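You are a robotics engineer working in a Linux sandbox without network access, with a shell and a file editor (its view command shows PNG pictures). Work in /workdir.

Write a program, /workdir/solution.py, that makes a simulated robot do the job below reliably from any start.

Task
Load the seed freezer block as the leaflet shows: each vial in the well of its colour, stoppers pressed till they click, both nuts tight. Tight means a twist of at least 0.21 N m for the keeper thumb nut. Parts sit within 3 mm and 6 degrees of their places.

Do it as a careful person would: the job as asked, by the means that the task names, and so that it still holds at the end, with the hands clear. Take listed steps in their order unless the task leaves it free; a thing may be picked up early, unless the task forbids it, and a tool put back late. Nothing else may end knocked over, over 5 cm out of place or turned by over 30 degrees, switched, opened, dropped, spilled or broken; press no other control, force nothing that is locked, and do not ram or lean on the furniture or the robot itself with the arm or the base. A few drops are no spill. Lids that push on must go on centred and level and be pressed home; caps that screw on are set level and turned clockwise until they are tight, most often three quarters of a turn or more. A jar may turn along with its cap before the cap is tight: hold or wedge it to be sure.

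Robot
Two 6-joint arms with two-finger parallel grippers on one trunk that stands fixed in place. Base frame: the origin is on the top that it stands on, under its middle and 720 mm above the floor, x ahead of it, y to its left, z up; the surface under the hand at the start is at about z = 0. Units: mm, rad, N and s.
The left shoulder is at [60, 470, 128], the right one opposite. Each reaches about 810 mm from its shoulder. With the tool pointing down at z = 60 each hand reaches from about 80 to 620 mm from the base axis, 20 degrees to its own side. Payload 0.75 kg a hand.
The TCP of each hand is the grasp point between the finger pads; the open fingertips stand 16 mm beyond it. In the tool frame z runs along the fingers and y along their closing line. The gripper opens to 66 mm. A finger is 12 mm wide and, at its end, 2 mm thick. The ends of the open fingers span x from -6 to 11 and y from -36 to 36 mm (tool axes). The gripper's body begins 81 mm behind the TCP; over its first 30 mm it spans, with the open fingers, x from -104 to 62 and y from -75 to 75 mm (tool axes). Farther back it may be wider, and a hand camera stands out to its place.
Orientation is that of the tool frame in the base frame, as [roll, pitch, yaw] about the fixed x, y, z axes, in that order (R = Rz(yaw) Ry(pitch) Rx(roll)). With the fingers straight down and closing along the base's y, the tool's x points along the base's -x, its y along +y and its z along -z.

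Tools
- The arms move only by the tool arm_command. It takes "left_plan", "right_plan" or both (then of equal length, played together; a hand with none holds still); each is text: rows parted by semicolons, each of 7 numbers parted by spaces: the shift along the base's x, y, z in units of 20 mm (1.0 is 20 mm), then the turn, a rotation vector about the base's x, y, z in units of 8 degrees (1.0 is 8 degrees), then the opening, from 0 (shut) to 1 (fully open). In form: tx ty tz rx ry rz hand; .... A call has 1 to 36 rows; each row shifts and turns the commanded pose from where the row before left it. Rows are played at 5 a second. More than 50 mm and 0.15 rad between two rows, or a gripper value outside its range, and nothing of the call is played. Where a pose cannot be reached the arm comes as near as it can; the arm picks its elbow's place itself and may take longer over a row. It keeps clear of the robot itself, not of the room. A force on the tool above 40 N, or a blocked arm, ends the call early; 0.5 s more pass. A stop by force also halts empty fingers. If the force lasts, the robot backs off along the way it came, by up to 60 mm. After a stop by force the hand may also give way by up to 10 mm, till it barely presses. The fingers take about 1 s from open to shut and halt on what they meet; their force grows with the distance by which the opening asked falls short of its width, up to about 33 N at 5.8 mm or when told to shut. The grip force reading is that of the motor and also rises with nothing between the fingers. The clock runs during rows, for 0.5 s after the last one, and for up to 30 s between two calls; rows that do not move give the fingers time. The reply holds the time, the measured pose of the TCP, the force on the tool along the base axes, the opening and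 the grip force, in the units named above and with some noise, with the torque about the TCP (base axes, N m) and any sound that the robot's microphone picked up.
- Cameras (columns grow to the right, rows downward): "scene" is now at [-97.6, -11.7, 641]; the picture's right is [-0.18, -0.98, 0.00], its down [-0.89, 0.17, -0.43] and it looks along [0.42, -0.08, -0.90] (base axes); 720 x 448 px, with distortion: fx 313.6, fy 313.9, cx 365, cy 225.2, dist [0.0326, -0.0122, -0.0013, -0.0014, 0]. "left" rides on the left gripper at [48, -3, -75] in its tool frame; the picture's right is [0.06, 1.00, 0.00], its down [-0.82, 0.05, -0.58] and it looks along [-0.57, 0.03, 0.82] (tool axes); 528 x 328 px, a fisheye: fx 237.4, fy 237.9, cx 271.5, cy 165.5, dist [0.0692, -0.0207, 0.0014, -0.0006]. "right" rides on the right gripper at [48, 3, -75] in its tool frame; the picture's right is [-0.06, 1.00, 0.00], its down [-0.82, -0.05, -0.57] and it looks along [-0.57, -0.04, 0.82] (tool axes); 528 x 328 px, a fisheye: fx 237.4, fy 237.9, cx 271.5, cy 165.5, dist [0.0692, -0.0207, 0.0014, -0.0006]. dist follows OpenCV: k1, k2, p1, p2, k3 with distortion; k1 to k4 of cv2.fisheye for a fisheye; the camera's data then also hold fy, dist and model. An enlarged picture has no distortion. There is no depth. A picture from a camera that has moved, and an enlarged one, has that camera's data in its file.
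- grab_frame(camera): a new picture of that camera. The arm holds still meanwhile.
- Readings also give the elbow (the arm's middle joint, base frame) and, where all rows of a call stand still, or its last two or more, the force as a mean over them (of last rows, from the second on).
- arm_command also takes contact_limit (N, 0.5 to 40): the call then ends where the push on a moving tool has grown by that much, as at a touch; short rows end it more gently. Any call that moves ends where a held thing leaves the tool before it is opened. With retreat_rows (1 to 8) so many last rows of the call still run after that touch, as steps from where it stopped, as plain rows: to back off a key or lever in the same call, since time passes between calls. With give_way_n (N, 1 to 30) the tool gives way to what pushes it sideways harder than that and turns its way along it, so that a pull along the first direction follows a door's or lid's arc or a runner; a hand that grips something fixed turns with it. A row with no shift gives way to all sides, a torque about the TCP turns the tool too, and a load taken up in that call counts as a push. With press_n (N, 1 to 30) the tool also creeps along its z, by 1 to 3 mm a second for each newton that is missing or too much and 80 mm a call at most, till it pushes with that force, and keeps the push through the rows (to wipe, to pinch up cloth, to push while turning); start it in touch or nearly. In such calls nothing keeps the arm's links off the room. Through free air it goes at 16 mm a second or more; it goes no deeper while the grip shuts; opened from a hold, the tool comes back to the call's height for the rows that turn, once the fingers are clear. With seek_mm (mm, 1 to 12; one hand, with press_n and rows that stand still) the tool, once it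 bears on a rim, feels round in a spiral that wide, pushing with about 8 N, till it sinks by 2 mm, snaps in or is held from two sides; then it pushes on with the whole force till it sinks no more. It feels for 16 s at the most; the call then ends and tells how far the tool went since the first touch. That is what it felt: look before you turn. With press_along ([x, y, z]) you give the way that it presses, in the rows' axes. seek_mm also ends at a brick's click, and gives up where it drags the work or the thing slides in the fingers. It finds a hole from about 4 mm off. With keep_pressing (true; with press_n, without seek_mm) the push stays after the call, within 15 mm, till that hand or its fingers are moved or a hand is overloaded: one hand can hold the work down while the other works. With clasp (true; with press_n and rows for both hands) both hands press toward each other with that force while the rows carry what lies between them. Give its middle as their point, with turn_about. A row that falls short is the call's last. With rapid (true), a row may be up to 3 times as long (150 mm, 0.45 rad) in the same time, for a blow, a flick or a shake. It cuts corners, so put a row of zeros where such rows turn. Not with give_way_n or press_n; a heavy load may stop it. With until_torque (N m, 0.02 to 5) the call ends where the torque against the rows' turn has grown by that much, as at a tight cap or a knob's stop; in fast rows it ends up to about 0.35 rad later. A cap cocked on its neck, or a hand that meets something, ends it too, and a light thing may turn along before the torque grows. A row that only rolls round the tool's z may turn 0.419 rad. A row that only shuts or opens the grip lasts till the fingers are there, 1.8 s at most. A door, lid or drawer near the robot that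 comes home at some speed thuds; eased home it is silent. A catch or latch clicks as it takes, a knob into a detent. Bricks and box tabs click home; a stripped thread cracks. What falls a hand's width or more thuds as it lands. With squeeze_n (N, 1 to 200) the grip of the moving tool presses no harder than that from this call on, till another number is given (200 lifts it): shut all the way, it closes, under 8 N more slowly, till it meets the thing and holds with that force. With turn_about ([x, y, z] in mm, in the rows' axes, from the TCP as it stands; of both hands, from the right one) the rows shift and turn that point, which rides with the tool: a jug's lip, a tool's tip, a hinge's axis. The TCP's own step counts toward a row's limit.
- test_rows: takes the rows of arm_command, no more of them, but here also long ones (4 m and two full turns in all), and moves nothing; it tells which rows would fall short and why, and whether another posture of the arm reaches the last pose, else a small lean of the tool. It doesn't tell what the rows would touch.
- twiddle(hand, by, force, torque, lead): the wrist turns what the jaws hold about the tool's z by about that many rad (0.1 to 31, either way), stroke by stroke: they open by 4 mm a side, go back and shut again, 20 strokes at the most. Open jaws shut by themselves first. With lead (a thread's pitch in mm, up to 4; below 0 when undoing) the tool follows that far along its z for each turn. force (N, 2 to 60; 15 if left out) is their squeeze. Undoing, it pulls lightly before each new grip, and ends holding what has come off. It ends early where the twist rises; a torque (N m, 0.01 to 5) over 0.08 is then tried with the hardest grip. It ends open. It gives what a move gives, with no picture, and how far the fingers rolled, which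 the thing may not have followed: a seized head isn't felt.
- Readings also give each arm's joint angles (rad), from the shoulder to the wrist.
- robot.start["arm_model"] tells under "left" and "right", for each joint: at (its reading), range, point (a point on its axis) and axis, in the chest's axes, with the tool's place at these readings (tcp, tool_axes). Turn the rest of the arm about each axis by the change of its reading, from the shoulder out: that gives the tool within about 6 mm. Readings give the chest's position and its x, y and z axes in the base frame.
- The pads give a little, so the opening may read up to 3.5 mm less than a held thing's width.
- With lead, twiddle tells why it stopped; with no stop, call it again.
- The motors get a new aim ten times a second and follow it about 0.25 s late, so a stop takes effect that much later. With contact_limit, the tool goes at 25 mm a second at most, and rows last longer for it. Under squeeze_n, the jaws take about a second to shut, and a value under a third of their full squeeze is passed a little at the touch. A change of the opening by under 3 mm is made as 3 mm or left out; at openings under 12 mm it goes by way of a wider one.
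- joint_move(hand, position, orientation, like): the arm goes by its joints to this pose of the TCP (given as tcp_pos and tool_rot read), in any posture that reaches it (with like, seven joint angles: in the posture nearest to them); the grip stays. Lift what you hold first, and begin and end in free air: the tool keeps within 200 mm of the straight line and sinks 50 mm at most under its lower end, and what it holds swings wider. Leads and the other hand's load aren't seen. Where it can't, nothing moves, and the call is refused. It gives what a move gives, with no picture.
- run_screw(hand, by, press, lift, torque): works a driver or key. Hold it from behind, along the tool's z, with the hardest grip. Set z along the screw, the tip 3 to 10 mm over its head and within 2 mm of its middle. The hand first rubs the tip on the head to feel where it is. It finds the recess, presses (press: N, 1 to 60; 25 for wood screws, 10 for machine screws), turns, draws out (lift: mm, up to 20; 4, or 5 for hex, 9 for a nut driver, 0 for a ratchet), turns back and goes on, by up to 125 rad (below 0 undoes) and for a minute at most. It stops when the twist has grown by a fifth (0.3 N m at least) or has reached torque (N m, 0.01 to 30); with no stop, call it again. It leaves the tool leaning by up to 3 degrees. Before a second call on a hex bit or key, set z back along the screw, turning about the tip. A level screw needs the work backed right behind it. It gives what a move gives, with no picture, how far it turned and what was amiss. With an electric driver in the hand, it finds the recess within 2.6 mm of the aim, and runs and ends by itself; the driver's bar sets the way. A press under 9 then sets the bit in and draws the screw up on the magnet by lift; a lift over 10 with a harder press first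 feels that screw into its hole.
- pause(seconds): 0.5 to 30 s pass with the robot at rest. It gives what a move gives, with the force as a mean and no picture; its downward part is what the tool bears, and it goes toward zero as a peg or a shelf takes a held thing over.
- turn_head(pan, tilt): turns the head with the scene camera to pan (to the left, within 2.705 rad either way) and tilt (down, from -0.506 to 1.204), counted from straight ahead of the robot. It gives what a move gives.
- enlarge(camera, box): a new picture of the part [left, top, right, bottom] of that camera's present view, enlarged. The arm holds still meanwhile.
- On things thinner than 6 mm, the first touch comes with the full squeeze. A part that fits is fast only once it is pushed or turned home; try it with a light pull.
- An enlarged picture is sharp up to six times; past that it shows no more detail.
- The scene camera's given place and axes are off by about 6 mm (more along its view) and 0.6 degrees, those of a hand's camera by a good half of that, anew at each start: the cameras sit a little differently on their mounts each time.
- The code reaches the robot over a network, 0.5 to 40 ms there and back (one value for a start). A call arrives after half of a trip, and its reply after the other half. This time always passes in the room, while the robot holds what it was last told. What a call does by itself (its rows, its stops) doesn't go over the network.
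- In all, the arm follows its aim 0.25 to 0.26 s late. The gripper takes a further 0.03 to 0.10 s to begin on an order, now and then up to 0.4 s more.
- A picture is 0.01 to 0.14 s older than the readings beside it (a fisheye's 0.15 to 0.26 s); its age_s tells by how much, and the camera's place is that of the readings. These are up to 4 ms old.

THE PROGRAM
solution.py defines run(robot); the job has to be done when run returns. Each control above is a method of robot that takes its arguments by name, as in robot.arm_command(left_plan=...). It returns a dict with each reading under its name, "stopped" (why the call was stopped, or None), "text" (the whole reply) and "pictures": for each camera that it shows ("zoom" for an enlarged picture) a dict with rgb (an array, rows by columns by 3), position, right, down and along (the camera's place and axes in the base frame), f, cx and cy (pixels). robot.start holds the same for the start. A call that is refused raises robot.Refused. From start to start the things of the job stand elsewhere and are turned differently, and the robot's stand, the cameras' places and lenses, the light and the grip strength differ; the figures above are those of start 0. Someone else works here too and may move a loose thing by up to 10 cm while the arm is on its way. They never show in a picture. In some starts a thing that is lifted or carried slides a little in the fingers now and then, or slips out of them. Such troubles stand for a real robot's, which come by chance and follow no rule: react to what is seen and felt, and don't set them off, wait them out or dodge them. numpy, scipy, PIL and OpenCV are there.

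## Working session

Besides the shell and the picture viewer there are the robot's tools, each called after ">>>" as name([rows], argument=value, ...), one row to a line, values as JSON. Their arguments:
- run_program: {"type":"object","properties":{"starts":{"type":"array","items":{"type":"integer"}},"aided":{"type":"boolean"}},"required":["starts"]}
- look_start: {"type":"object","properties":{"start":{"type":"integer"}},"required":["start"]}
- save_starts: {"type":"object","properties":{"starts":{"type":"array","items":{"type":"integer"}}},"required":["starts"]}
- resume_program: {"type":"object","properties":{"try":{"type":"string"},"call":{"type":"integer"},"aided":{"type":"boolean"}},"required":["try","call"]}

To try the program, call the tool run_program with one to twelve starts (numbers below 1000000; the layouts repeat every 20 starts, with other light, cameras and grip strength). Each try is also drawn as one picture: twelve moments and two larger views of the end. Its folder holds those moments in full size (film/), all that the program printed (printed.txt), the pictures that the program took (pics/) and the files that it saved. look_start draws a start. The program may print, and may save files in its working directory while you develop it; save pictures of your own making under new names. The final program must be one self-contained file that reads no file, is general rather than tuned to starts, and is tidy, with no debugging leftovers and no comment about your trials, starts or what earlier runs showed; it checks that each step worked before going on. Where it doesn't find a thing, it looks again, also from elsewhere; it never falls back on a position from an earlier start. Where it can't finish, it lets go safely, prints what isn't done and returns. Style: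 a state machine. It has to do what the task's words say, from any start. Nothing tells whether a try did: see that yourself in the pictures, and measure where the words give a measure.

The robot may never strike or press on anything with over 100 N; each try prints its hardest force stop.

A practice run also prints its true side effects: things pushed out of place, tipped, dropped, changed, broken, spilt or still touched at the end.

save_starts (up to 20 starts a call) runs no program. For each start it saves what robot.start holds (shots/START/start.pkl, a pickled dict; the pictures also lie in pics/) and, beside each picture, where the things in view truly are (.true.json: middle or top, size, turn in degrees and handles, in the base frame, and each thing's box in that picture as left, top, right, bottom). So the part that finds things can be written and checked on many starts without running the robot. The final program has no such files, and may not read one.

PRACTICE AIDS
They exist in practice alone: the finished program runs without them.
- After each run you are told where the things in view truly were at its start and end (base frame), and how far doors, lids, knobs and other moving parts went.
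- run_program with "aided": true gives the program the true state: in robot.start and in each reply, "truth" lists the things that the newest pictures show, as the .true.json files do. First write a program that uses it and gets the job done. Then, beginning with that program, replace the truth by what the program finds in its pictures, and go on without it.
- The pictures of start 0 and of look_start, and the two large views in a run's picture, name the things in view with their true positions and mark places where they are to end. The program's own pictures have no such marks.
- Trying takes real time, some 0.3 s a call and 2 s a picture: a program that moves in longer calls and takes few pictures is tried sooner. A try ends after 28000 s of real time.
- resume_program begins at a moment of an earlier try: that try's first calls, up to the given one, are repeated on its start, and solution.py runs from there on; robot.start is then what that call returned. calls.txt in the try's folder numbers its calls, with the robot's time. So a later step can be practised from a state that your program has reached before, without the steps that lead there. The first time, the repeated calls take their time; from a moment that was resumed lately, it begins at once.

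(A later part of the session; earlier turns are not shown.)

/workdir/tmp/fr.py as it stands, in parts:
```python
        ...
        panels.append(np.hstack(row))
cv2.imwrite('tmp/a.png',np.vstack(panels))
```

View /workdir/runs/048_start133/film.png

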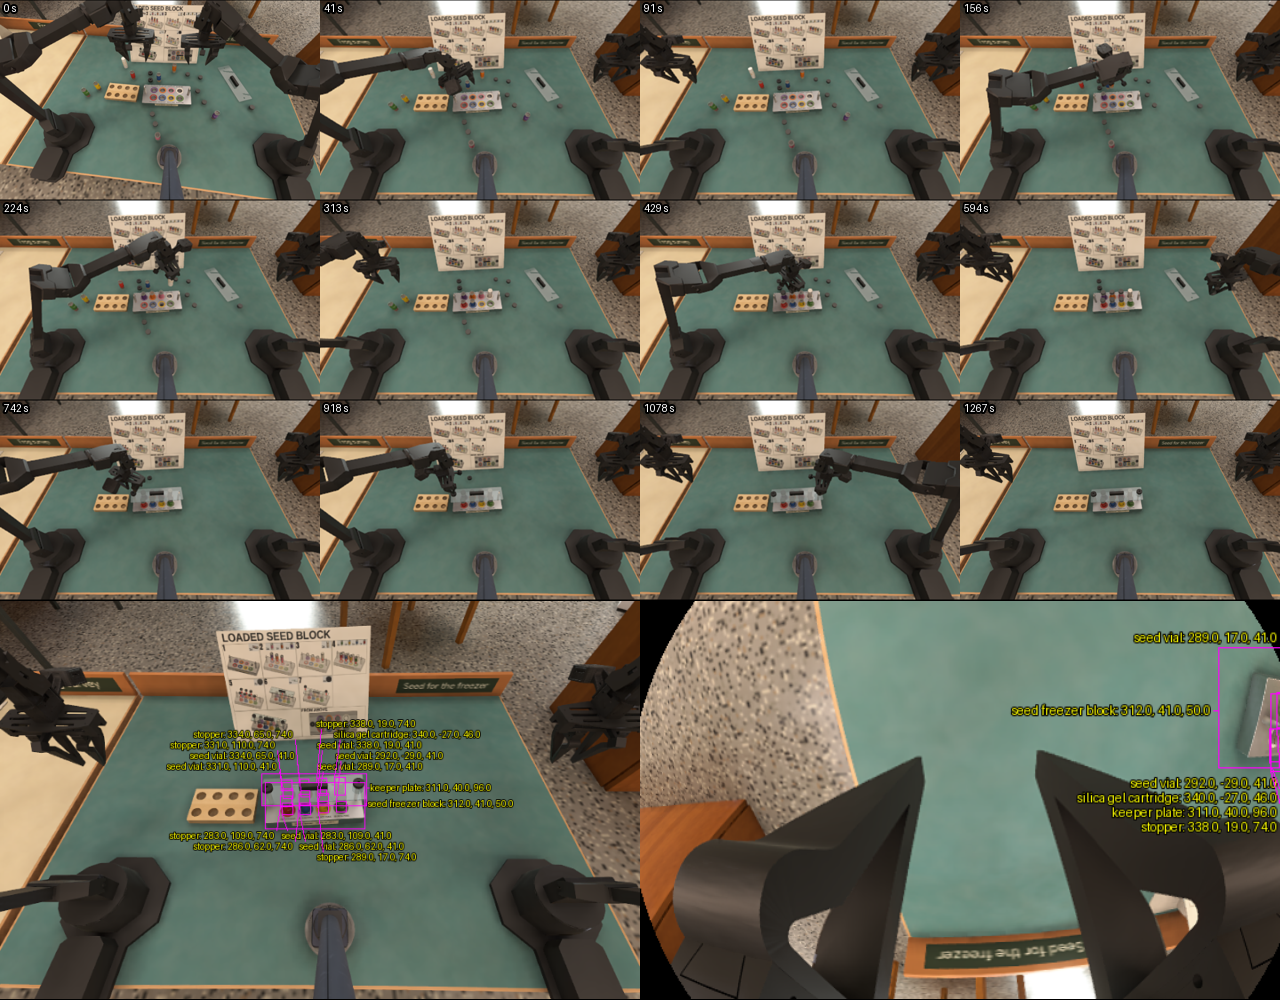

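```bash
cd /workdir && awk '$2>585 && $2<690' runs/048_start133/calls.txt | awk '{printf "%s:%s:%s  ",$1,$2,substr($4,1,4)}'; echo; ls runs/048_start133/pics/*.png | wc -l; python3 - <<'EOF'
import cv2,glob,numpy as np,json
T=[]
for s in range(125,137):
    d='runs/048_start%d'%s
    im=cv2.imread(sorted(glob.glob(d+'/film/11_*.png'))[0]); print(s,im.shape,end='; ')
    z=sorted(glob.glob(d+'/pics/*_zoom.png'),key=lambda f:int(f.split('/')[-1].split('_')[0]))[-1]
    h,w=im.shape[:2]; c=im[int(.25*h):int(.85*h),int(.3*w):int(.7*w)]; c=cv2.resize(c,(330,300),interpolation=cv2.INTER_CUBIC)
    zi=cv2.imread(z); k=min(150/zi.shape[1],150/zi.shape[0]); zi=cv2.resize(zi,None,fx=k,fy=k,interpolation=cv2.INTER_AREA)
    t=np.zeros((300,480,3),np.uint8); t[:,:330]=c; t[:zi.shape[0],330:330+zi.shape[1]]=zi
    cv2.putText(t,str(s),(340,280),0,1,(0,255,255),2); T.append(t)
cv2.imwrite('tmp/a.png',np.vstack([np.hstack(T[i:i+3]) for i in range(0,12,3)]))
EOF
```

```text
461:585.3:arm_  462:585.3:enla  463:587.4:arm_  464:587.4:enla  465:589.0:arm_  466:590.0:arm_  467:590.0:enla  468:591.4:arm_  469:594.0:arm_  470:594.0:enla  471:598.9:arm_  472:598.9:enla  473:600.4:arm_  474:600.4:enla  475:600.6:enla  476:601.9:arm_  477:602.9:arm_  478:603.8:arm_  479:604.7:arm_  480:605.6:arm_  481:606.8:arm_  482:607.9:arm_  483:609.0:arm_  484:610.1:arm_  485:611.2:arm_  486:611.2:enla  487:612.5:arm_  488:613.6:arm_  489:614.5:arm_  490:615.6:arm_  491:617.2:arm_  492:617.2:enla  493:619.0:arm_  494:622.5:arm_  495:623.4:arm_  496:623.4:enla  497:628.0:arm_  498:628.0:enla  499:630.2:arm_  500:630.2:enla  501:631.9:arm_  502:632.8:arm_  503:632.9:enla  504:634.1:arm_  505:637.2:arm_  506:638.6:arm_  507:641.3:arm_  508:642.3:turn  509:642.4:grab  510:642.4:enla  511:642.4:enla  512:642.4:enla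  513:642.5:enla  514:642.5:enla  515:642.5:enla  516:642.5:enla  517:642.6:enla  518:642.6:enla  519:650.6:arm_  520:651.5:arm_  521:651.6:enla  522:656.1:arm_  523:656.1:enla  524:658.3:arm_  525:658.3:enla  526:660.0:arm_  527:660.9:arm_  528:660.9:enla  529:662.2:arm_  530:664.7:arm_  531:664.7:enla  532:669.0:arm_  533:669.1:enla  534:670.4:arm_  535:670.4:enla  536:671.5:arm_  537:672.5:arm_  538:673.4:arm_  539:674.3:arm_  540:675.2:arm_  541:676.6:arm_  542:677.5:arm_  543:679.2:arm_  544:680.1:arm_  545:680.2:enla  546:681.5:arm_  547:683.0:arm_  548:683.0:enla  549:689.4:arm_  
246
125 (400, 640, 3); 126 (400, 640, 3); 127 (400, 640, 3); 128 (400, 640, 3); 129 (400, 640, 3); 130 (400, 640, 3); 131 (400, 640, 3); 132 (400, 640, 3); 133 (400, 640, 3); 134 (400, 640, 3); 135 (400, 640, 3); 136 (400, 640, 3); 
```

View /workdir/tmp/a.png

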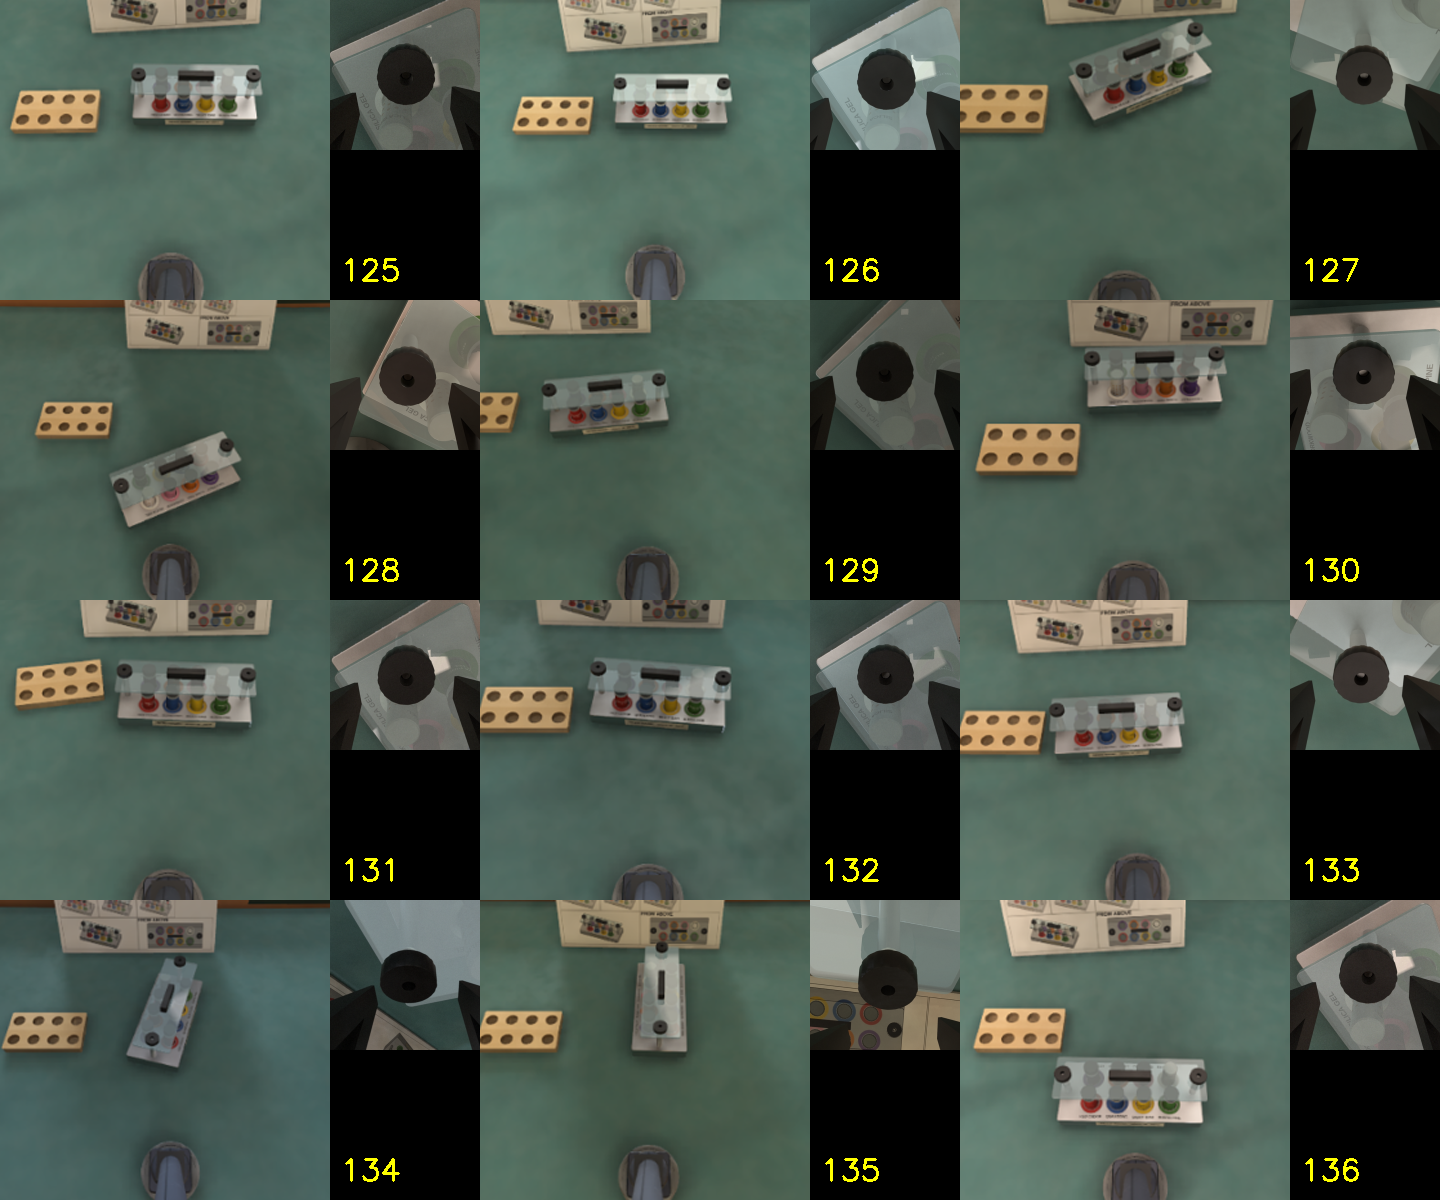

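>>> run_program(starts=[137,138,139,140,141,142,143,144,154,155,147,149])

```text
start 137: the program ran to its end; ended at 1227 s after 763 calls; force stops 0; side effects: none; picture: runs/049_start137/film.png
truly, at the start (base frame, mm): seed freezer block middle [263.0, 54.0, 50.0], turned -94.0 degrees; seed vial middle [284.0, 313.0, 37.0], turned -132.0 degrees; seed vial middle [468.0, 224.0, 31.0], turned 104.0 degrees; seed vial middle [109.0, 303.0, 31.0], turned 22.0 degrees; seed vial middle [188.0, 333.0, 31.0], turned 17.0 degrees; seed vial middle [461.0, 361.0, 31.0], turned -156.0 degrees; seed vial middle [440.0, -66.0, 31.0], turned -31.0 degrees; seed vial middle [403.0, 81.0, 31.0], turned -50.0 degrees; silica gel cartridge middle [406.0, 134.0, 36.0], turned -167.0 degrees; keeper plate middle [477.0, -346.0, 12.0], turned 92.0 degrees; stopper middle [112.0, 49.0, 10.0], turned -67.0 degrees; stopper middle [306.0, -229.0, 10.0], turned 21.0 degrees; stopper middle [317.0, -141.0, 10.0], turned -11.0 degrees; stopper middle [488.0, 125.0, 10.0], turned 1.0 degrees; stopper middle [98.0, -20.0, 10.0], turned 141.0 degrees; stopper middle [452.0, -16.0, 10.0], turned 130.0 degrees
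truly, at the end (base frame, mm): seed freezer block middle [262.0, 54.0, 50.0], turned -94.0 degrees; seed vial middle [243.0, 124.0, 41.0], turned -68.0 degrees; seed vial middle [240.0, 79.0, 41.0], turned 10.0 degrees; seed vial middle [237.0, 33.0, 41.0], turned 23.0 degrees; seed vial middle [234.0, -12.0, 41.0], turned -3.0 degrees; seed vial middle [291.0, 122.0, 41.0], turned 162.0 degrees; seed vial middle [288.0, 75.0, 41.0], turned -4.0 degrees; seed vial middle [284.0, 30.0, 41.0], turned -61.0 degrees; silica gel cartridge middle [282.0, -16.0, 46.0], turned 166.0 degrees; keeper plate middle [262.0, 54.0, 96.0], turned 86.0 degrees; stopper middle [291.0, 122.0, 74.0], turned -41.0 degrees; stopper middle [237.0, 33.0, 74.0], turned 47.0 degrees; stopper middle [284.0, 30.0, 74.0], turned 7.0 degrees; stopper middle [243.0, 124.0, 74.0], turned -27.0 degrees; stopper middle [240.0, 79.0, 74.0], turned 122.0 degrees; stopper middle [234.0, -12.0, 74.0], turned 148.0 degrees
The block is loaded.

start 138: the program ran to its end; ended at 1265 s after 796 calls; force stops 0; side effects: none; picture: runs/049_start138/film.png
truly, at the start (base frame, mm): seed freezer block middle [150.0, -29.0, 50.0], turned -84.0 degrees; seed vial middle [336.0, 179.0, 31.0], turned -138.0 degrees; seed vial middle [138.0, 315.0, 31.0], turned -148.0 degrees; seed vial middle [488.0, 413.0, 31.0], turned 43.0 degrees; seed vial middle [387.0, 410.0, 31.0], turned 162.0 degrees; seed vial middle [454.0, 21.0, 31.0], turned 77.0 degrees; seed vial middle [535.0, 245.0, 31.0], turned -97.0 degrees; seed vial middle [275.0, -18.0, 31.0], turned -127.0 degrees; silica gel cartridge middle [352.0, 61.0, 36.0], turned 17.0 degrees; keeper plate middle [446.0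, -206.0, 12.0], turned 101.0 degrees; stopper middle [287.0, -94.0, 10.0], turned -81.0 degrees; stopper middle [100.0, -239.0, 10.0], turned 36.0 degrees; stopper middle [66.0, -305.0, 10.0], turned 114.0 degrees; stopper middle [329.0, -18.0, 10.0], turned 64.0 degrees; stopper middle [258.0, -339.0, 10.0], turned -97.0 degrees; stopper middle [379.0, -40.0, 10.0], turned -106.0 degrees
truly, at the end (base frame, mm): seed freezer block middle [150.0, -29.0, 50.0], turned -85.0 degrees; seed vial middle [119.0, 38.0, 41.0], turned -51.0 degrees; seed vial middle [123.0, -9.0, 41.0], turned -150.0 degrees; seed vial middle [128.0, -54.0, 41.0], turned -20.0 degrees; seed vial middle [132.0, -99.0, 41.0], turned 115.0 degrees; seed vial middle [167.0, 42.0, 41.0], turned 37.0 degrees; seed vial middle [171.0, -3.0, 41.0], turned 126.0 degrees; seed vial middle [176.0, -49.0, 41.0], turned -114.0 degrees; silica gel cartridge middle [180.0, -96.0, 46.0], turned -7.0 degrees; keeper plate middle [150.0, -29.0, 96.0], turned 95.0 degrees; stopper middle [167.0, 42.0, 74.0], turned -62.0 degrees; stopper middle [176.0, -49.0, 74.0], turned 34.0 degrees; stopper middle [123.0, -9.0, 74.0], turned 105.0 degrees; stopper middle [171.0, -3.0, 74.0], turned 84.0 degrees; stopper middle [128.0, -54.0, 74.0], turned -47.0 degrees; stopper middle [132.0, -99.0, 74.0], turned -87.0 degrees
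The block is loaded.

start 139: the program ran to its end; ended at 1266 s after 795 calls; force stops 0; side effects: none; picture: runs/049_start139/film.png
truly, at the start (base frame, mm): seed freezer block middle [330.0, 130.0, 50.0], turned -90.0 degrees; seed vial middle [545.0, 91.0, 31.0], turned 43.0 degrees; seed vial middle [211.0, 257.0, 31.0], turned 76.0 degrees; seed vial middle [539.0, 258.0, 31.0], turned 111.0 degrees; seed vial middle [516.0, 142.0, 31.0], turned 76.0 degrees; seed vial middle [240.0, -1.0, 31.0], turned 138.0 degrees; seed vial middle [153.0, 83.0, 31.0], turned -40.0 degrees; seed vial middle [418.0, 349.0, 31.0], turned 49.0 degrees; silica gel cartridge middle [430.0, 419.0, 36.0], turned 171.0 degrees; keeper plate middle [497.0, -151.0, 12.0], turned -84.0 degrees; stopper middle [426.0, 168.0, 10.0], turned 177.0 degrees; stopper middle [263.0, -118.0, 10.0], turned 116.0 degrees; stopper middle [184.0, -94.0, 10.0], turned 28.0 degrees; stopper middle [114.0, -226.0, 10.0], turned 93.0 degrees; stopper middle [132.0, 137.0, 10.0], turned 10.0 degrees; stopper middle [163.0, -15.0, 10.0], turned 89.0 degrees
truly, at the end (base frame, mm): seed freezer block middle [328.0, 130.0, 50.0], turned -90.0 degrees; seed vial middle [305.0, 199.0, 41.0], turned 132.0 degrees; seed vial middle [304.0, 154.0, 41.0], turned 76.0 degrees; seed vial middle [304.0, 107.0, 41.0], turned 148.0 degrees; seed vial middle [304.0, 62.0, 41.0], turned -81.0 degrees; seed vial middle [353.0, 200.0, 41.0], turned 167.0 degrees; seed vial middle [352.0, 153.0, 41.0], turned -25.0 degrees; seed vial middle [352.0, 107.0, 41.0], turned 18.0 degrees; silica gel cartridge middle [352.0, 61.0, 46.0], turned 104.0 degrees; keeper plate middle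 [327.0, 130.0, 96.0], turned -91.0 degrees; stopper middle [352.0, 107.0, 74.0], turned -169.0 degrees; stopper middle [304.0, 107.0, 74.0], turned 130.0 degrees; stopper middle [305.0, 199.0, 74.0], turned 60.0 degrees; stopper middle [304.0, 62.0, 74.0], turned 92.0 degrees; stopper middle [353.0, 200.0, 74.0], turned 47.0 degrees; stopper middle [352.0, 153.0, 74.0], turned 110.0 degrees
The block is loaded.

start 140: the program ran to its end; ended at 1398 s after 867 calls; force stops 0; side effects: none; picture: runs/049_start140/film.png
truly, at the start (base frame, mm): seed freezer block middle [317.0, -83.0, 50.0], turned 109.0 degrees; seed vial middle [486.0, -145.0, 31.0], turned -50.0 degrees; seed vial middle [318.0, 388.0, 31.0], turned -95.0 degrees; seed vial middle [548.0, 189.0, 31.0], turned -68.0 degrees; seed vial middle [198.0, 148.0, 31.0], turned -114.0 degrees; seed vial middle [420.0, 309.0, 31.0], turned 73.0 degrees; seed vial middle [459.0, -5.0, 31.0], turned -104.0 degrees; seed vial middle [137.0, 196.0, 31.0], turned 137.0 degrees; silica gel cartridge middle [472.0, 137.0, 36.0], turned 101.0 degrees; keeper plate middle [573.0, -390.0, 12.0], turned -150.0 degrees; stopper middle [207.0, -434.0, 10.0], turned 174.0 degrees; stopper middle [540.0, -147.0, 10.0], turned -80.0 degrees; stopper middle [251.0, -261.0, 10.0], turned 67.0 degrees; stopper middle [260.0, -351.0, 10.0], turned -11.0 degrees; stopper middle [389.0, -361.0, 10.0], turned -118.0 degrees; stopper middle [382.0, -272.0, 10.0], turned 165.0 degrees
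truly, at the end (base frame, mm): seed freezer block middle [317.0, -83.0, 50.0], turned 109.0 degrees; seed vial middle [362.0, -140.0, 41.0], turned -46.0 degrees; seed vial middle [347.0, -96.0, 41.0], turned -158.0 degrees; seed vial middle [332.0, -54.0, 41.0], turned -117.0 degrees; seed vial middle [317.0, -10.0, 41.0], turned -50.0 degrees; seed vial middle [317.0, -156.0, 41.0], turned 175.0 degrees; seed vial middle [302.0, -112.0, 41.0], turned 110.0 degrees; seed vial middle [287.0, -69.0, 41.0], turned 154.0 degrees; silica gel cartridge middle [272.0, -25.0, 46.0], turned 67.0 degrees; keeper plate middle [317.0, -83.0, 96.0], turned -71.0 degrees; stopper middle [332.0, -54.0, 74.0], turned -77.0 degrees; stopper middle [287.0, -69.0, 74.0], turned -38.0 degrees; stopper middle [317.0, -156.0, 74.0], turned 72.0 degrees; stopper middle [347.0, -96.0, 74.0], turned 8.0 degrees; stopper middle [362.0, -140.0, 74.0], turned -91.0 degrees; stopper middle [302.0, -112.0, 74.0], turned -168.0 degrees
While fitting the second nut: the stud isn't where it was
While fitting the second nut: the stud isn't where it was
The block is loaded.

start 141: the program ran to its end; ended at 1247 s after 776 calls; force stops 0; side effects: none; picture: runs/049_start141/film.png
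truly, at the start (base frame, mm): seed freezer block middle [292.0, 41.0, 50.0], turned -79.0 degrees; seed vial middle [66.0, 309.0, 31.0], turned 163.0 degrees; seed vial middle [466.0, 238.0, 31.0], turned 131.0 degrees; seed vial middle [383.0, 329.0, 31.0], turned 84.0 degrees; seed vial middle [433.0, 141.0, 31.0], turned -2.0 degrees; seed vial middle [143.0, 160.0, 31.0], turned -109.0 degrees; seed vial middle [445.0, 187.0, 31.0], turned 68.0 degrees; seed vial middle [264.0, 487.0, 31.0], turned 171.0 degrees; silica gel cartridge middle [429.0, 66.0, 36.0], turned -144.0 degrees; keeper plate middle [431.0, -99.0, 12.0], turned 89.0 degrees; stopper middle [118.0, 72.0, 10.0], turned -9.0 degrees; stopper middle [289.0, -370.0, 10.0], turned 23.0 degrees; stopper middle [23.0, -311.0, 10.0], turned -18.0 degrees; stopper middle [289.0, -204.0, 10.0], turned -128.0 degrees; stopper middle [292.0, -307.0, 10.0], turned -174.0 degrees; stopper middle [129.0, -205.0, 10.0], turned 106.0 degrees
truly, at the end (base frame, mm): seed freezer block middle [291.0, 41.0, 50.0], turned -79.0 degrees; seed vial middle [254.0, 104.0, 41.0], turned 114.0 degrees; seed vial middle [263.0, 59.0, 41.0], turned 105.0 degrees; seed vial middle [272.0, 14.0, 41.0], turned 44.0 degrees; seed vial middle [281.0, -32.0, 41.0], turned 30.0 degrees; seed vial middle [301.0, 113.0, 41.0], turned -90.0 degrees; seed vial middle [310.0, 68.0, 41.0], turned 49.0 degrees; seed vial middle [319.0, 23.0, 41.0], turned 106.0 degrees; silica gel cartridge middle [328.0, -22.0, 46.0], turned -140.0 degrees; keeper plate middle [290.0, 40.0, 96.0], turned 101.0 degrees; stopper middle [301.0, 113.0, 74.0], turned 18.0 degrees; stopper middle [263.0, 59.0, 74.0], turned 64.0 degrees; stopper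 middle [281.0, -32.0, 74.0], turned -58.0 degrees; stopper middle [254.0, 104.0, 74.0], turned -122.0 degrees; stopper middle [272.0, 14.0, 74.0], turned -139.0 degrees; stopper middle [319.0, 23.0, 74.0], turned 96.0 degrees
The block is loaded.

start 142: the program ran to its end; ended at 1310 s after 870 calls; force stops 0; side effects: none; picture: runs/049_start142/film.png
truly, at the start (base frame, mm): seed freezer block middle [379.0, 124.0, 50.0], turned 174.0 degrees; seed vial middle [202.0, 287.0, 31.0], turned 97.0 degrees; seed vial middle [379.0, 1.0, 31.0], turned -102.0 degrees; seed vial middle [583.0, 108.0, 31.0], turned -102.0 degrees; seed vial middle [517.0, 451.0, 31.0], turned -82.0 degrees; seed vial middle [469.0, 243.0, 31.0], turned -81.0 degrees; seed vial middle [629.0, 314.0, 31.0], turned -49.0 degrees; seed vial middle [557.0, 293.0, 31.0], turned -78.0 degrees; silica gel cartridge middle [556.0, 397.0, 36.0], turned 8.0 degrees; keeper plate middle [485.0, -216.0, 12.0], turned 74.0 degrees; stopper middle [462.0, -29.0, 10.0], turned -164.0 degrees; stopper middle [225.0, 13.0, 10.0], turned -127.0 degrees; stopper middle [143.0, 66.0, 10.0], turned -156.0 degrees; stopper middle [368.0, -138.0, 10.0], turned 166.0 degrees; stopper middle [235.0, -102.0, 10.0], turned 72.0 degrees; stopper middle [309.0, -155.0, 10.0], turned 146.0 degrees
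truly, at the end (base frame, mm): seed freezer block middle [379.0, 125.0, 50.0], turned 174.0 degrees; seed vial middle [451.0, 142.0, 41.0], turned 74.0 degrees; seed vial middle [404.0, 147.0, 41.0], turned -93.0 degrees; seed vial middle [359.0, 151.0, 41.0], turned -100.0 degrees; seed vial middle [312.0, 157.0, 41.0], turned -125.0 degrees; seed vial middle [446.0, 94.0, 41.0], turned -81.0 degrees; seed vial middle [400.0, 99.0, 41.0], turned -96.0 degrees; seed vial middle [354.0, 104.0, 41.0], turned -76.0 degrees; silica gel cartridge middle [307.0, 108.0, 46.0], turned -21.0 degrees; keeper plate middle [378.0, 126.0, 96.0], turned 174.0 degrees; stopper middle [400.0, 99.0, 74.0], turned -155.0 degrees; stopper middle [446.0, 94.0, 74.0], turned -111.0 degrees; stopper middle [354.0, 104.0, 74.0], turned -126.0 degrees; stopper middle [312.0, 157.0, 74.0], turned 48.0 degrees; stopper middle [451.0, 142.0, 74.0], turned 104.0 degrees; stopper middle [404.0, 147.0, 74.0], turned -176.0 degrees
While fitting the keeper plate: the plate isn't where it was
The block is loaded.

start 143: the program ran to its end; ended at 1211 s after 782 calls; force stops 0; side effects: none; picture: runs/049_start143/film.png
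truly, at the start (base frame, mm): seed freezer block middle [352.0, -22.0, 50.0], turned -90.0 degrees; seed vial middle [467.0, 6.0, 31.0], turned -61.0 degrees; seed vial middle [215.0, 108.0, 31.0], turned 15.0 degrees; seed vial middle [452.0, 54.0, 31.0], turned 159.0 degrees; seed vial middle [480.0, 313.0, 31.0], turned -131.0 degrees; seed vial middle [533.0, 92.0, 31.0], turned -122.0 degrees; seed vial middle [342.0, 412.0, 31.0], turned -45.0 degrees; seed vial middle [463.0, 103.0, 31.0], turned -162.0 degrees; silica gel cartridge middle [401.0, 142.0, 36.0], turned -140.0 degrees; keeper plate middle [453.0, -438.0, 12.0], turned -153.0 degrees; stopper middle [97.0, -317.0, 10.0], turned 45.0 degrees; stopper middle [154.0, -210.0, 10.0], turned 169.0 degrees; stopper middle [476.0, -104.0, 10.0], turned -88.0 degrees; stopper middle [325.0, -311.0, 10.0], turned -85.0 degrees; stopper middle [203.0, -328.0, 10.0], turned -179.0 degrees; stopper middle [250.0, -131.0, 10.0], turned -111.0 degrees
truly, at the end (base frame, mm): seed freezer block middle [352.0, -22.0, 50.0], turned -90.0 degrees; seed vial middle [328.0, 47.0, 41.0], turned -67.0 degrees; seed vial middle [328.0, 1.0, 41.0], turned 31.0 degrees; seed vial middle [328.0, -45.0, 41.0], turned 145.0 degrees; seed vial middle [328.0, -91.0, 41.0], turned -175.0 degrees; seed vial middle [376.0, 46.0, 41.0], turned 162.0 degrees; seed vial middle [376.0, 0.0, 41.0], turned -82.0 degrees; seed vial middle [376.0, -45.0, 41.0], turned -175.0 degrees; silica gel cartridge middle [376.0, -92.0, 47.0], turned -161.0 degrees; keeper plate middle [351.0, -23.0, 96.0], turned -90.0 degrees; stopper middle [328.0, -91.0, 74.0], turned 22.0 degrees; stopper middle [328.0, 47.0, 74.0], turned 162.0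 degrees; stopper middle [376.0, 46.0, 74.0], turned -96.0 degrees; stopper middle [376.0, -45.0, 74.0], turned -61.0 degrees; stopper middle [328.0, 1.0, 74.0], turned -163.0 degrees; stopper middle [328.0, -45.0, 74.0], turned -118.0 degrees
The block is loaded.

start 144: the program ran to its end; ended at 1471 s after 944 calls; force stops 0; side effects: none; picture: runs/049_start144/film.png
truly, at the start (base frame, mm): seed freezer block middle [375.0, 76.0, 50.0], turned 172.0 degrees; seed vial middle [276.0, 424.0, 31.0], turned 120.0 degrees; seed vial middle [157.0, 88.0, 31.0], turned -83.0 degrees; seed vial middle [167.0, 245.0, 31.0], turned -173.0 degrees; seed vial middle [559.0, 122.0, 31.0], turned 15.0 degrees; seed vial middle [568.0, 223.0, 31.0], turned -105.0 degrees; seed vial middle [209.0, 82.0, 31.0], turned 33.0 degrees; seed vial middle [489.0, 253.0, 31.0], turned 0.0 degrees; silica gel cartridge middle [573.0, 282.0, 36.0], turned -164.0 degrees; keeper plate middle [559.0, -351.0, 12.0], turned 163.0 degrees; stopper middle [311.0, -285.0, 10.0], turned -115.0 degrees; stopper middle [230.0, -134.0, 10.0], turned -29.0 degrees; stopper middle [223.0, -77.0, 10.0], turned 143.0 degrees; stopper middle [329.0, -192.0, 10.0], turned 109.0 degrees; stopper middle [551.0, -86.0, 10.0], turned 38.0 degrees; stopper middle [455.0, -95.0, 10.0], turned 35.0 degrees
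truly, at the end (base frame, mm): seed freezer block middle [375.0, 79.0, 50.0], turned 173.0 degrees; seed vial middle [447.0, 94.0, 41.0], turned 51.0 degrees; seed vial middle [401.0, 99.0, 41.0], turned -51.0 degrees; seed vial middle [355.0, 106.0, 41.0], turned -156.0 degrees; seed vial middle [309.0, 112.0, 41.0], turned -39.0 degrees; seed vial middle [440.0, 46.0, 41.0], turned -143.0 degrees; seed vial middle [395.0, 51.0, 41.0], turned 48.0 degrees; seed vial middle [349.0, 57.0, 41.0], turned -30.0 degrees; silica gel cartridge middle [303.0, 64.0, 46.0], turned 53.0 degrees; keeper plate middle [374.0, 78.0, 96.0], turned -7.0 degrees; stopper middle [309.0, 112.0, 74.0], turned 122.0 degrees; stopper middle [401.0, 99.0, 74.0], turned 2.0 degrees; stopper middle [395.0, 51.0, 74.0], turned 165.0 degrees; stopper middle [447.0, 94.0, 74.0], turned -100.0 degrees; stopper middle [355.0, 106.0, 74.0], turned 68.0 degrees; stopper middle [440.0, 46.0, 74.0], turned 43.0 degrees
The block is loaded.

start 154: the program ran to its end; ended at 1348 s after 913 calls; force stops 0; side effects: none; picture: runs/049_start154/film.png
truly, at the start (base frame, mm): seed freezer block middle [344.0, 10.0, 50.0], turned -13.0 degrees; seed vial middle [263.0, 152.0, 31.0], turned 139.0 degrees; seed vial middle [113.0, 125.0, 31.0], turned 144.0 degrees; seed vial middle [143.0, 351.0, 31.0], turned -86.0 degrees; seed vial middle [464.0, 304.0, 31.0], turned -54.0 degrees; seed vial middle [176.0, 140.0, 31.0], turned 103.0 degrees; seed vial middle [330.0, 136.0, 31.0], turned -131.0 degrees; seed vial middle [411.0, 382.0, 31.0], turned 18.0 degrees; silica gel cartridge middle [434.0, 132.0, 36.0], turned 70.0 degrees; keeper plate middle [505.0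, -231.0, 12.0], turned 82.0 degrees; stopper middle [135.0, -163.0, 10.0], turned -94.0 degrees; stopper middle [272.0, -223.0, 10.0], turned 16.0 degrees; stopper middle [367.0, -257.0, 10.0], turned -134.0 degrees; stopper middle [333.0, -156.0, 10.0], turned 107.0 degrees; stopper middle [159.0, -287.0, 10.0], turned -119.0 degrees; stopper middle [245.0, -318.0, 10.0], turned 115.0 degrees
truly, at the end (base frame, mm): seed freezer block middle [344.0, 9.0, 50.0], turned -14.0 degrees; seed vial middle [272.0, 3.0, 41.0], turned 118.0 degrees; seed vial middle [316.0, -8.0, 41.0], turned -169.0 degrees; seed vial middle [361.0, -19.0, 41.0], turned 141.0 degrees; seed vial middle [406.0, -30.0, 41.0], turned -25.0 degrees; seed vial middle [283.0, 49.0, 41.0], turned 148.0 degrees; seed vial middle [328.0, 39.0, 41.0], turned -137.0 degrees; seed vial middle [372.0, 27.0, 41.0], turned -18.0 degrees; silica gel cartridge middle [417.0, 16.0, 46.0], turned 63.0 degrees; keeper plate middle [343.0, 9.0, 96.0], turned -14.0 degrees; stopper middle [272.0, 3.0, 74.0], turned -109.0 degrees; stopper middle [406.0, -30.0, 74.0], turned 25.0 degrees; stopper middle [372.0, 27.0, 74.0], turned -101.0 degrees; stopper middle [328.0, 39.0, 74.0], turned 123.0 degrees; stopper middle [361.0, -19.0, 74.0], turned -125.0 degrees; stopper middle [316.0, -8.0, 74.0], turned 146.0 degrees
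The block is loaded.

start 155: the program ran to its end; ended at 1448 s after 988 calls; force stops 0; side effects: none; picture: runs/049_start155/film.png
truly, at the start (base frame, mm): seed freezer block middle [375.0, -22.0, 50.0], turned 0.0 degrees; seed vial middle [424.0, 324.0, 31.0], turned 131.0 degrees; seed vial middle [388.0, 142.0, 31.0], turned -123.0 degrees; seed vial middle [477.0, 113.0, 31.0], turned 7.0 degrees; seed vial middle [472.0, 328.0, 31.0], turned -166.0 degrees; seed vial middle [480.0, 68.0, 31.0], turned 1.0 degrees; seed vial middle [309.0, 433.0, 31.0], turned -100.0 degrees; seed vial middle [156.0, 40.0, 31.0], turned 43.0 degrees; silica gel cartridge middle [371.0, 81.0, 36.0], turned 92.0 degrees; keeper plate middle [496.0, -288.0, 12.0], turned 5.0 degrees; stopper middle [123.0, -63.0, 10.0], turned 31.0 degrees; stopper middle [118.0, -113.0, 10.0], turned 174.0 degrees; stopper middle [337.0, -180.0, 10.0], turned 134.0 degrees; stopper middle [305.0, -370.0, 10.0], turned 72.0 degrees; stopper middle [337.0, 129.0, 10.0], turned 61.0 degrees; stopper middle [463.0, -181.0, 10.0], turned 33.0 degrees
truly, at the end (base frame, mm): seed freezer block middle [375.0, -25.0, 50.0], turned -1.0 degrees; seed vial middle [305.0, -47.0, 41.0], turned 78.0 degrees; seed vial middle [352.0, -49.0, 41.0], turned 161.0 degrees; seed vial middle [397.0, -50.0, 41.0], turned -38.0 degrees; seed vial middle [443.0, -50.0, 41.0], turned 91.0 degrees; seed vial middle [306.0, 0.0, 41.0], turned -23.0 degrees; seed vial middle [352.0, -1.0, 41.0], turned -107.0 degrees; seed vial middle [399.0, -1.0, 41.0], turned -19.0 degrees; silica gel cartridge middle [444.0, -3.0, 46.0], turned 115.0 degrees; keeper plate middle [374.0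, -26.0, 96.0], turned -1.0 degrees; stopper middle [443.0, -50.0, 74.0], turned -8.0 degrees; stopper middle [305.0, -47.0, 74.0], turned 157.0 degrees; stopper middle [352.0, -1.0, 74.0], turned 140.0 degrees; stopper middle [397.0, -50.0, 74.0], turned 101.0 degrees; stopper middle [306.0, 0.0, 74.0], turned 46.0 degrees; stopper middle [399.0, -1.0, 74.0], turned 30.0 degrees
The block is loaded.

start 147: the program ran to its end; ended at 1375 s after 871 calls; force stops 0; side effects: none; picture: runs/049_start147/film.png
truly, at the start (base frame, mm): seed freezer block middle [430.0, -28.0, 50.0], turned -62.0 degrees; seed vial middle [180.0, 300.0, 31.0], turned -165.0 degrees; seed vial middle [451.0, 238.0, 31.0], turned 106.0 degrees; seed vial middle [272.0, 374.0, 31.0], turned 139.0 degrees; seed vial middle [270.0, 151.0, 31.0], turned -84.0 degrees; seed vial middle [154.0, 57.0, 31.0], turned -11.0 degrees; seed vial middle [258.0, 36.0, 31.0], turned 130.0 degrees; seed vial middle [274.0, -70.0, 31.0], turned 15.0 degrees; silica gel cartridge middle [178.0, 239.0, 36.0], turned -30.0 degrees; keeper plate middle [584.0, -383.0, 12.0], turned 31.0 degrees; stopper middle [161.0, -155.0, 10.0], turned 98.0 degrees; stopper middle [255.0, -241.0, 10.0], turned 68.0 degrees; stopper middle [279.0, -121.0, 10.0], turned 59.0 degrees; stopper middle [211.0, -109.0, 10.0], turned 92.0 degrees; stopper middle [234.0, -290.0, 10.0], turned 7.0 degrees; stopper middle [355.0, -310.0, 10.0], turned 141.0 degrees
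truly, at the end (base frame, mm): seed freezer block middle [428.0, -29.0, 50.0], turned -63.0 degrees; seed vial middle [375.0, 21.0, 41.0], turned 131.0 degrees; seed vial middle [396.0, -20.0, 41.0], turned 113.0 degrees; seed vial middle [417.0, -60.0, 41.0], turned -27.0 degrees; seed vial middle [438.0, -101.0, 41.0], turned -104.0 degrees; seed vial middle [418.0, 43.0, 41.0], turned 6.0 degrees; seed vial middle [439.0, 2.0, 41.0], turned 125.0 degrees; seed vial middle [459.0, -39.0, 41.0], turned 26.0 degrees; silica gel cartridge middle [480.0, -80.0, 46.0], turned -47.0 degrees; keeper plate middle [428.0, -30.0, 96.0], turned 117.0 degrees; stopper middle [375.0, 21.0, 74.0], turned 78.0 degrees; stopper middle [438.0, -101.0, 74.0], turned 69.0 degrees; stopper middle [439.0, 2.0, 74.0], turned 47.0 degrees; stopper middle [418.0, 43.0, 74.0], turned 111.0 degrees; stopper middle [396.0, -20.0, 74.0], turned 11.0 degrees; stopper middle [459.0, -39.0, 74.0], turned 144.0 degrees
The block is loaded.

start 149: the program ran to its end; ended at 1220 s after 771 calls; force stops 0; side effects: none; picture: runs/049_start149/film.png
truly, at the start (base frame, mm): seed freezer block middle [370.0, 89.0, 50.0], turned -81.0 degrees; seed vial middle [274.0, 285.0, 31.0], turned -155.0 degrees; seed vial middle [128.0, 275.0, 31.0], turned -124.0 degrees; seed vial middle [509.0, 492.0, 31.0], turned 139.0 degrees; seed vial middle [580.0, 357.0, 31.0], turned 108.0 degrees; seed vial middle [162.0, 105.0, 31.0], turned -98.0 degrees; seed vial middle [519.0, 80.0, 31.0], turned 35.0 degrees; seed vial middle [350.0, 513.0, 31.0], turned -155.0 degrees; silica gel cartridge middle [442.0, 404.0, 36.0], turned -82.0 degrees; keeper plate middle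 [489.0, -256.0, 12.0], turned -47.0 degrees; stopper middle [518.0, -16.0, 10.0], turned -89.0 degrees; stopper middle [193.0, -163.0, 10.0], turned 22.0 degrees; stopper middle [307.0, -92.0, 10.0], turned -42.0 degrees; stopper middle [253.0, 34.0, 10.0], turned -46.0 degrees; stopper middle [242.0, 156.0, 10.0], turned 144.0 degrees; stopper middle [538.0, -79.0, 10.0], turned -109.0 degrees
truly, at the end (base frame, mm): seed freezer block middle [367.0, 87.0, 50.0], turned -82.0 degrees; seed vial middle [335.0, 152.0, 41.0], turned -73.0 degrees; seed vial middle [340.0, 107.0, 41.0], turned -77.0 degrees; seed vial middle [347.0, 62.0, 41.0], turned 95.0 degrees; seed vial middle [353.0, 16.0, 41.0], turned 51.0 degrees; seed vial middle [382.0, 159.0, 41.0], turned -68.0 degrees; seed vial middle [388.0, 113.0, 41.0], turned -26.0 degrees; seed vial middle [394.0, 68.0, 41.0], turned 145.0 degrees; silica gel cartridge middle [400.0, 22.0, 46.0], turned -112.0 degrees; keeper plate middle [366.0, 86.0, 96.0], turned -82.0 degrees; stopper middle [353.0, 16.0, 74.0], turned -91.0 degrees; stopper middle [347.0, 62.0, 74.0], turned 157.0 degrees; stopper middle [335.0, 152.0, 74.0], turned -35.0 degrees; stopper middle [382.0, 159.0, 74.0], turned -24.0 degrees; stopper middle [388.0, 113.0, 74.0], turned 159.0 degrees; stopper middle [340.0, 107.0, 74.0], turned -87.0 degrees
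The block is loaded.
```

```bash
cd /workdir; md5sum solution.py runs/049_start140/solution.py; python3 - <<'EOF'
import cv2,glob,numpy as np,json
T=[]
for s in [137,138,139,140,141,142,143,144,154,155,147,149]:
    d='runs/049_start%d'%s
    im=cv2.imread(sorted(glob.glob(d+'/film/11_*.png'))[0])
    z=sorted(glob.glob(d+'/pics/*_zoom.png'),key=lambda f:int(f.split('/')[-1].split('_')[0]))[-1]
    h,w=im.shape[:2]; c=im[int(.25*h):int(.85*h),int(.3*w):int(.7*w)]; c=cv2.resize(c,(330,300),interpolation=cv2.INTER_CUBIC)
    zi=cv2.imread(z); k=min(150/zi.shape[1],150/zi.shape[0]); zi=cv2.resize(zi,None,fx=k,fy=k,interpolation=cv2.INTER_AREA)
    t=np.zeros((300,480,3),np.uint8); t[:,:330]=c; t[:zi.shape[0],330:330+zi.shape[1]]=zi
    cv2.putText(t,str(s),(340,280),0,1,(0,255,255),2); T.append(t)
cv2.imwrite('tmp/a.png',np.vstack([np.hstack(T[i:i+3]) for i in range(0,12,3)]))
EOF
grep -n turn_head runs/049_start140/calls.txt; ls runs/049_start140/pics/*.png | sed 's/.*\///' | sort -n | tail -75 | tr '\n' ' '
```

```text
436c4abe7542b1d231ac4d0b83f7f1da  solution.py
436c4abe7542b1d231ac4d0b83f7f1da  runs/049_start140/solution.py
3:3 10.0 s turn_head
703:703 1065.3 s turn_head
721:721 1084.6 s turn_head
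603_zoom.png 605_zoom.png 608_zoom.png 611_zoom.png 613_zoom.png 616_zoom.png 618_zoom.png 626_zoom.png 633_zoom.png 638_zoom.png 647_zoom.png 650_zoom.png 658_zoom.png 662_zoom.png 670_zoom.png 673_zoom.png 682_zoom.png 688_zoom.png 697_zoom.png 700_zoom.png 708_zoom.png 711_zoom.png 731_zoom.png 734_zoom.png 736_zoom.png 743_zoom.png 746_zoom.png 748_zoom.png 751_zoom.png 755_scene.png 756_zoom.png 757_zoom.png 758_zoom.png 759_zoom.png 760_zoom.png 761_zoom.png 762_zoom.png 763_zoom.png 764_zoom.png 766_zoom.png 769_zoom.png 773_scene.png 774_zoom.png 775_zoom.png 776_zoom.png 777_zoom.png 778_zoom.png 779_zoom.png 780_zoom.png 781_zoom.png 782_zoom.png 784_zoom.png 791_zoom.png 793_zoom.png 799_zoom.png 802_zoom.png 804_zoom.png 807_zoom.png 809_zoom.png 818_zoom.png 825_zoom.png 828_zoom.png 836_zoom.png 839_zoom.png 848_zoom.png 851_zoom.png 859_zoom.png 862_zoom.png 871_zoom.png 877_zoom.png 885_zoom.png 888_zoom.png 897_zoom.png 903_zoom.png 921_zoom.png 
```

View /workdir/tmp/a.png

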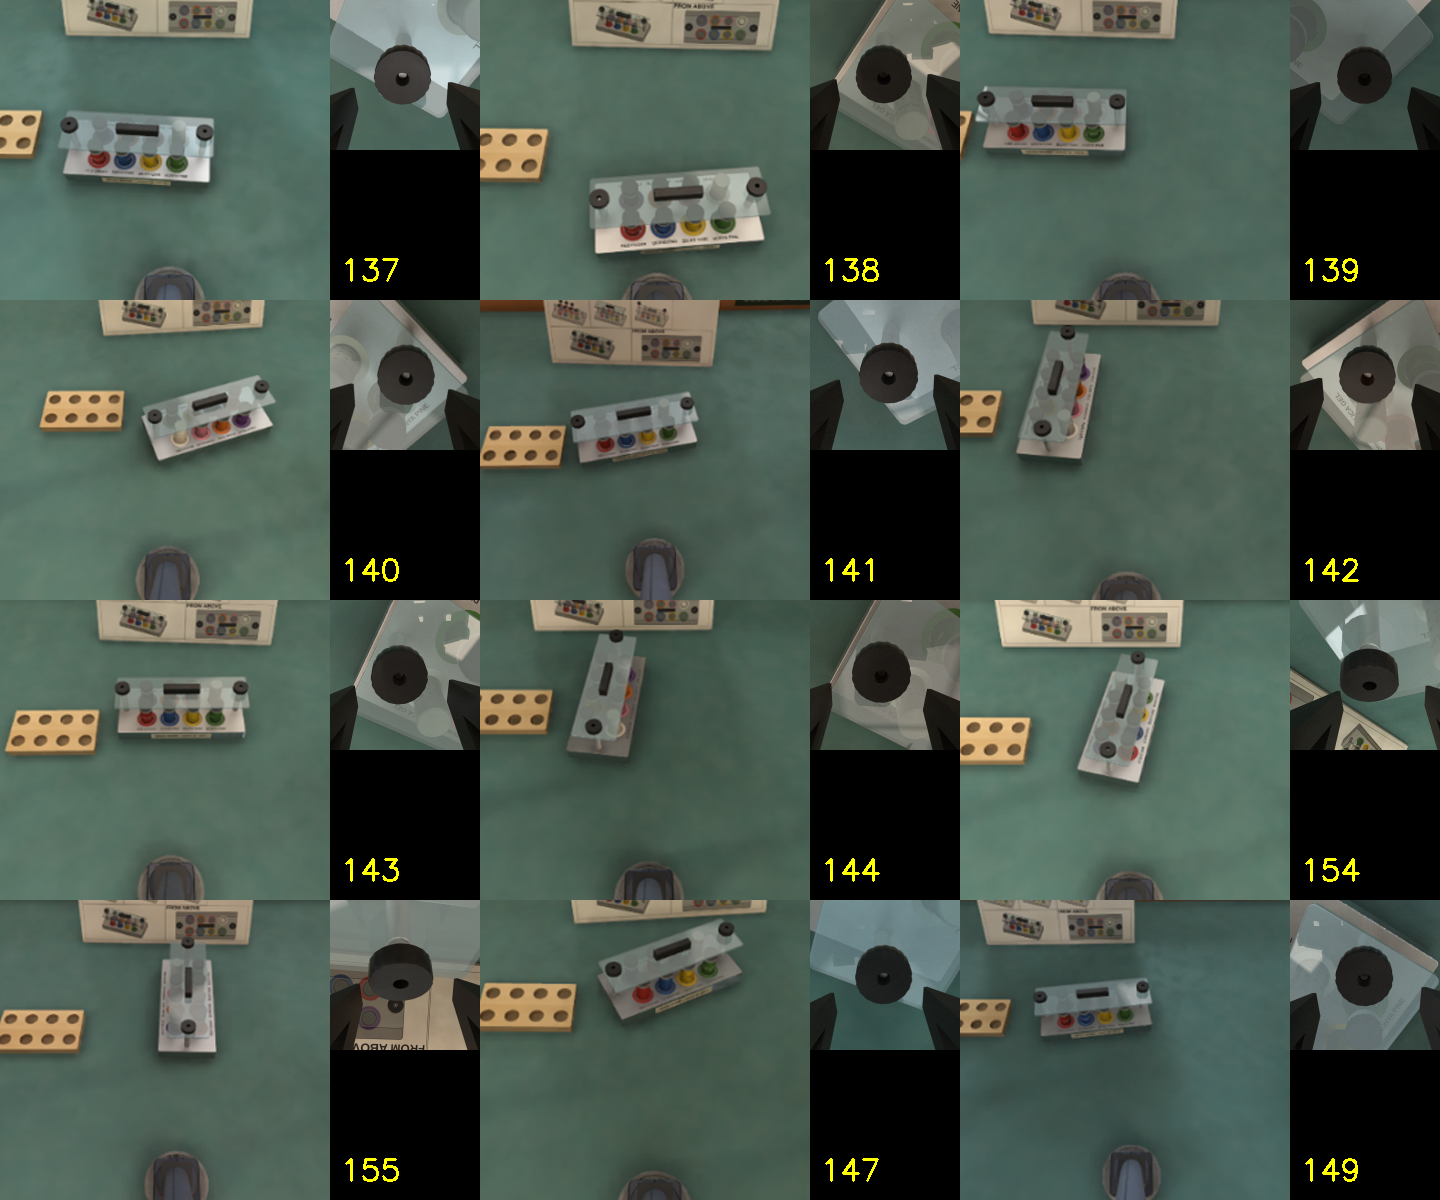

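```bash
cd /workdir && python3 - <<'EOF'
import cv2,numpy as np
T=[]
for n in (748,751,766,769,799,802,804,807):
    im=cv2.imread('runs/049_start140/pics/%d_zoom.png'%n); k=min(350/im.shape[1],350/im.shape[0]); im=cv2.resize(im,None,fx=k,fy=k,interpolation=cv2.INTER_AREA)
    t=np.zeros((350,350,3),np.uint8); t[:im.shape[0],:im.shape[1]]=im; cv2.putText(t,str(n),(5,25),0,.8,(0,255,255),2); T.append(t)
cv2.imwrite('tmp/a.png',np.vstack([np.hstack(T[:4]),np.hstack(T[4:])]))
EOF
grep -h " stud " runs/04[126]_*/dbg.txt | awk '{print $(NF-1)}' | sort -n | tr '\n' ' '
```

```text
0.63 0.72 0.76 0.76 0.77 0.77 0.78 0.79 0.79 0.79 0.80 0.80 0.80 0.80 0.80 0.81 0.81 0.82 0.82 0.83 0.83 0.83 0.83 0.84 0.84 0.85 0.85 0.85 0.85 0.85 0.85 0.85 0.85 0.86 0.86 0.86 0.86 0.86 0.86 0.86 0.86 0.87 0.87 0.87 0.87 0.87 0.88 0.88 0.88 0.88 0.89 0.89 0.90 0.90 0.90 0.90 0.91 0.91 0.91 0.91 0.92 0.92 0.92 0.92 0.93 0.93 0.93 0.93 0.93 0.94 0.94 0.94 0.94 0.94 0.94 0.95 0.95 0.96 1.00 
```

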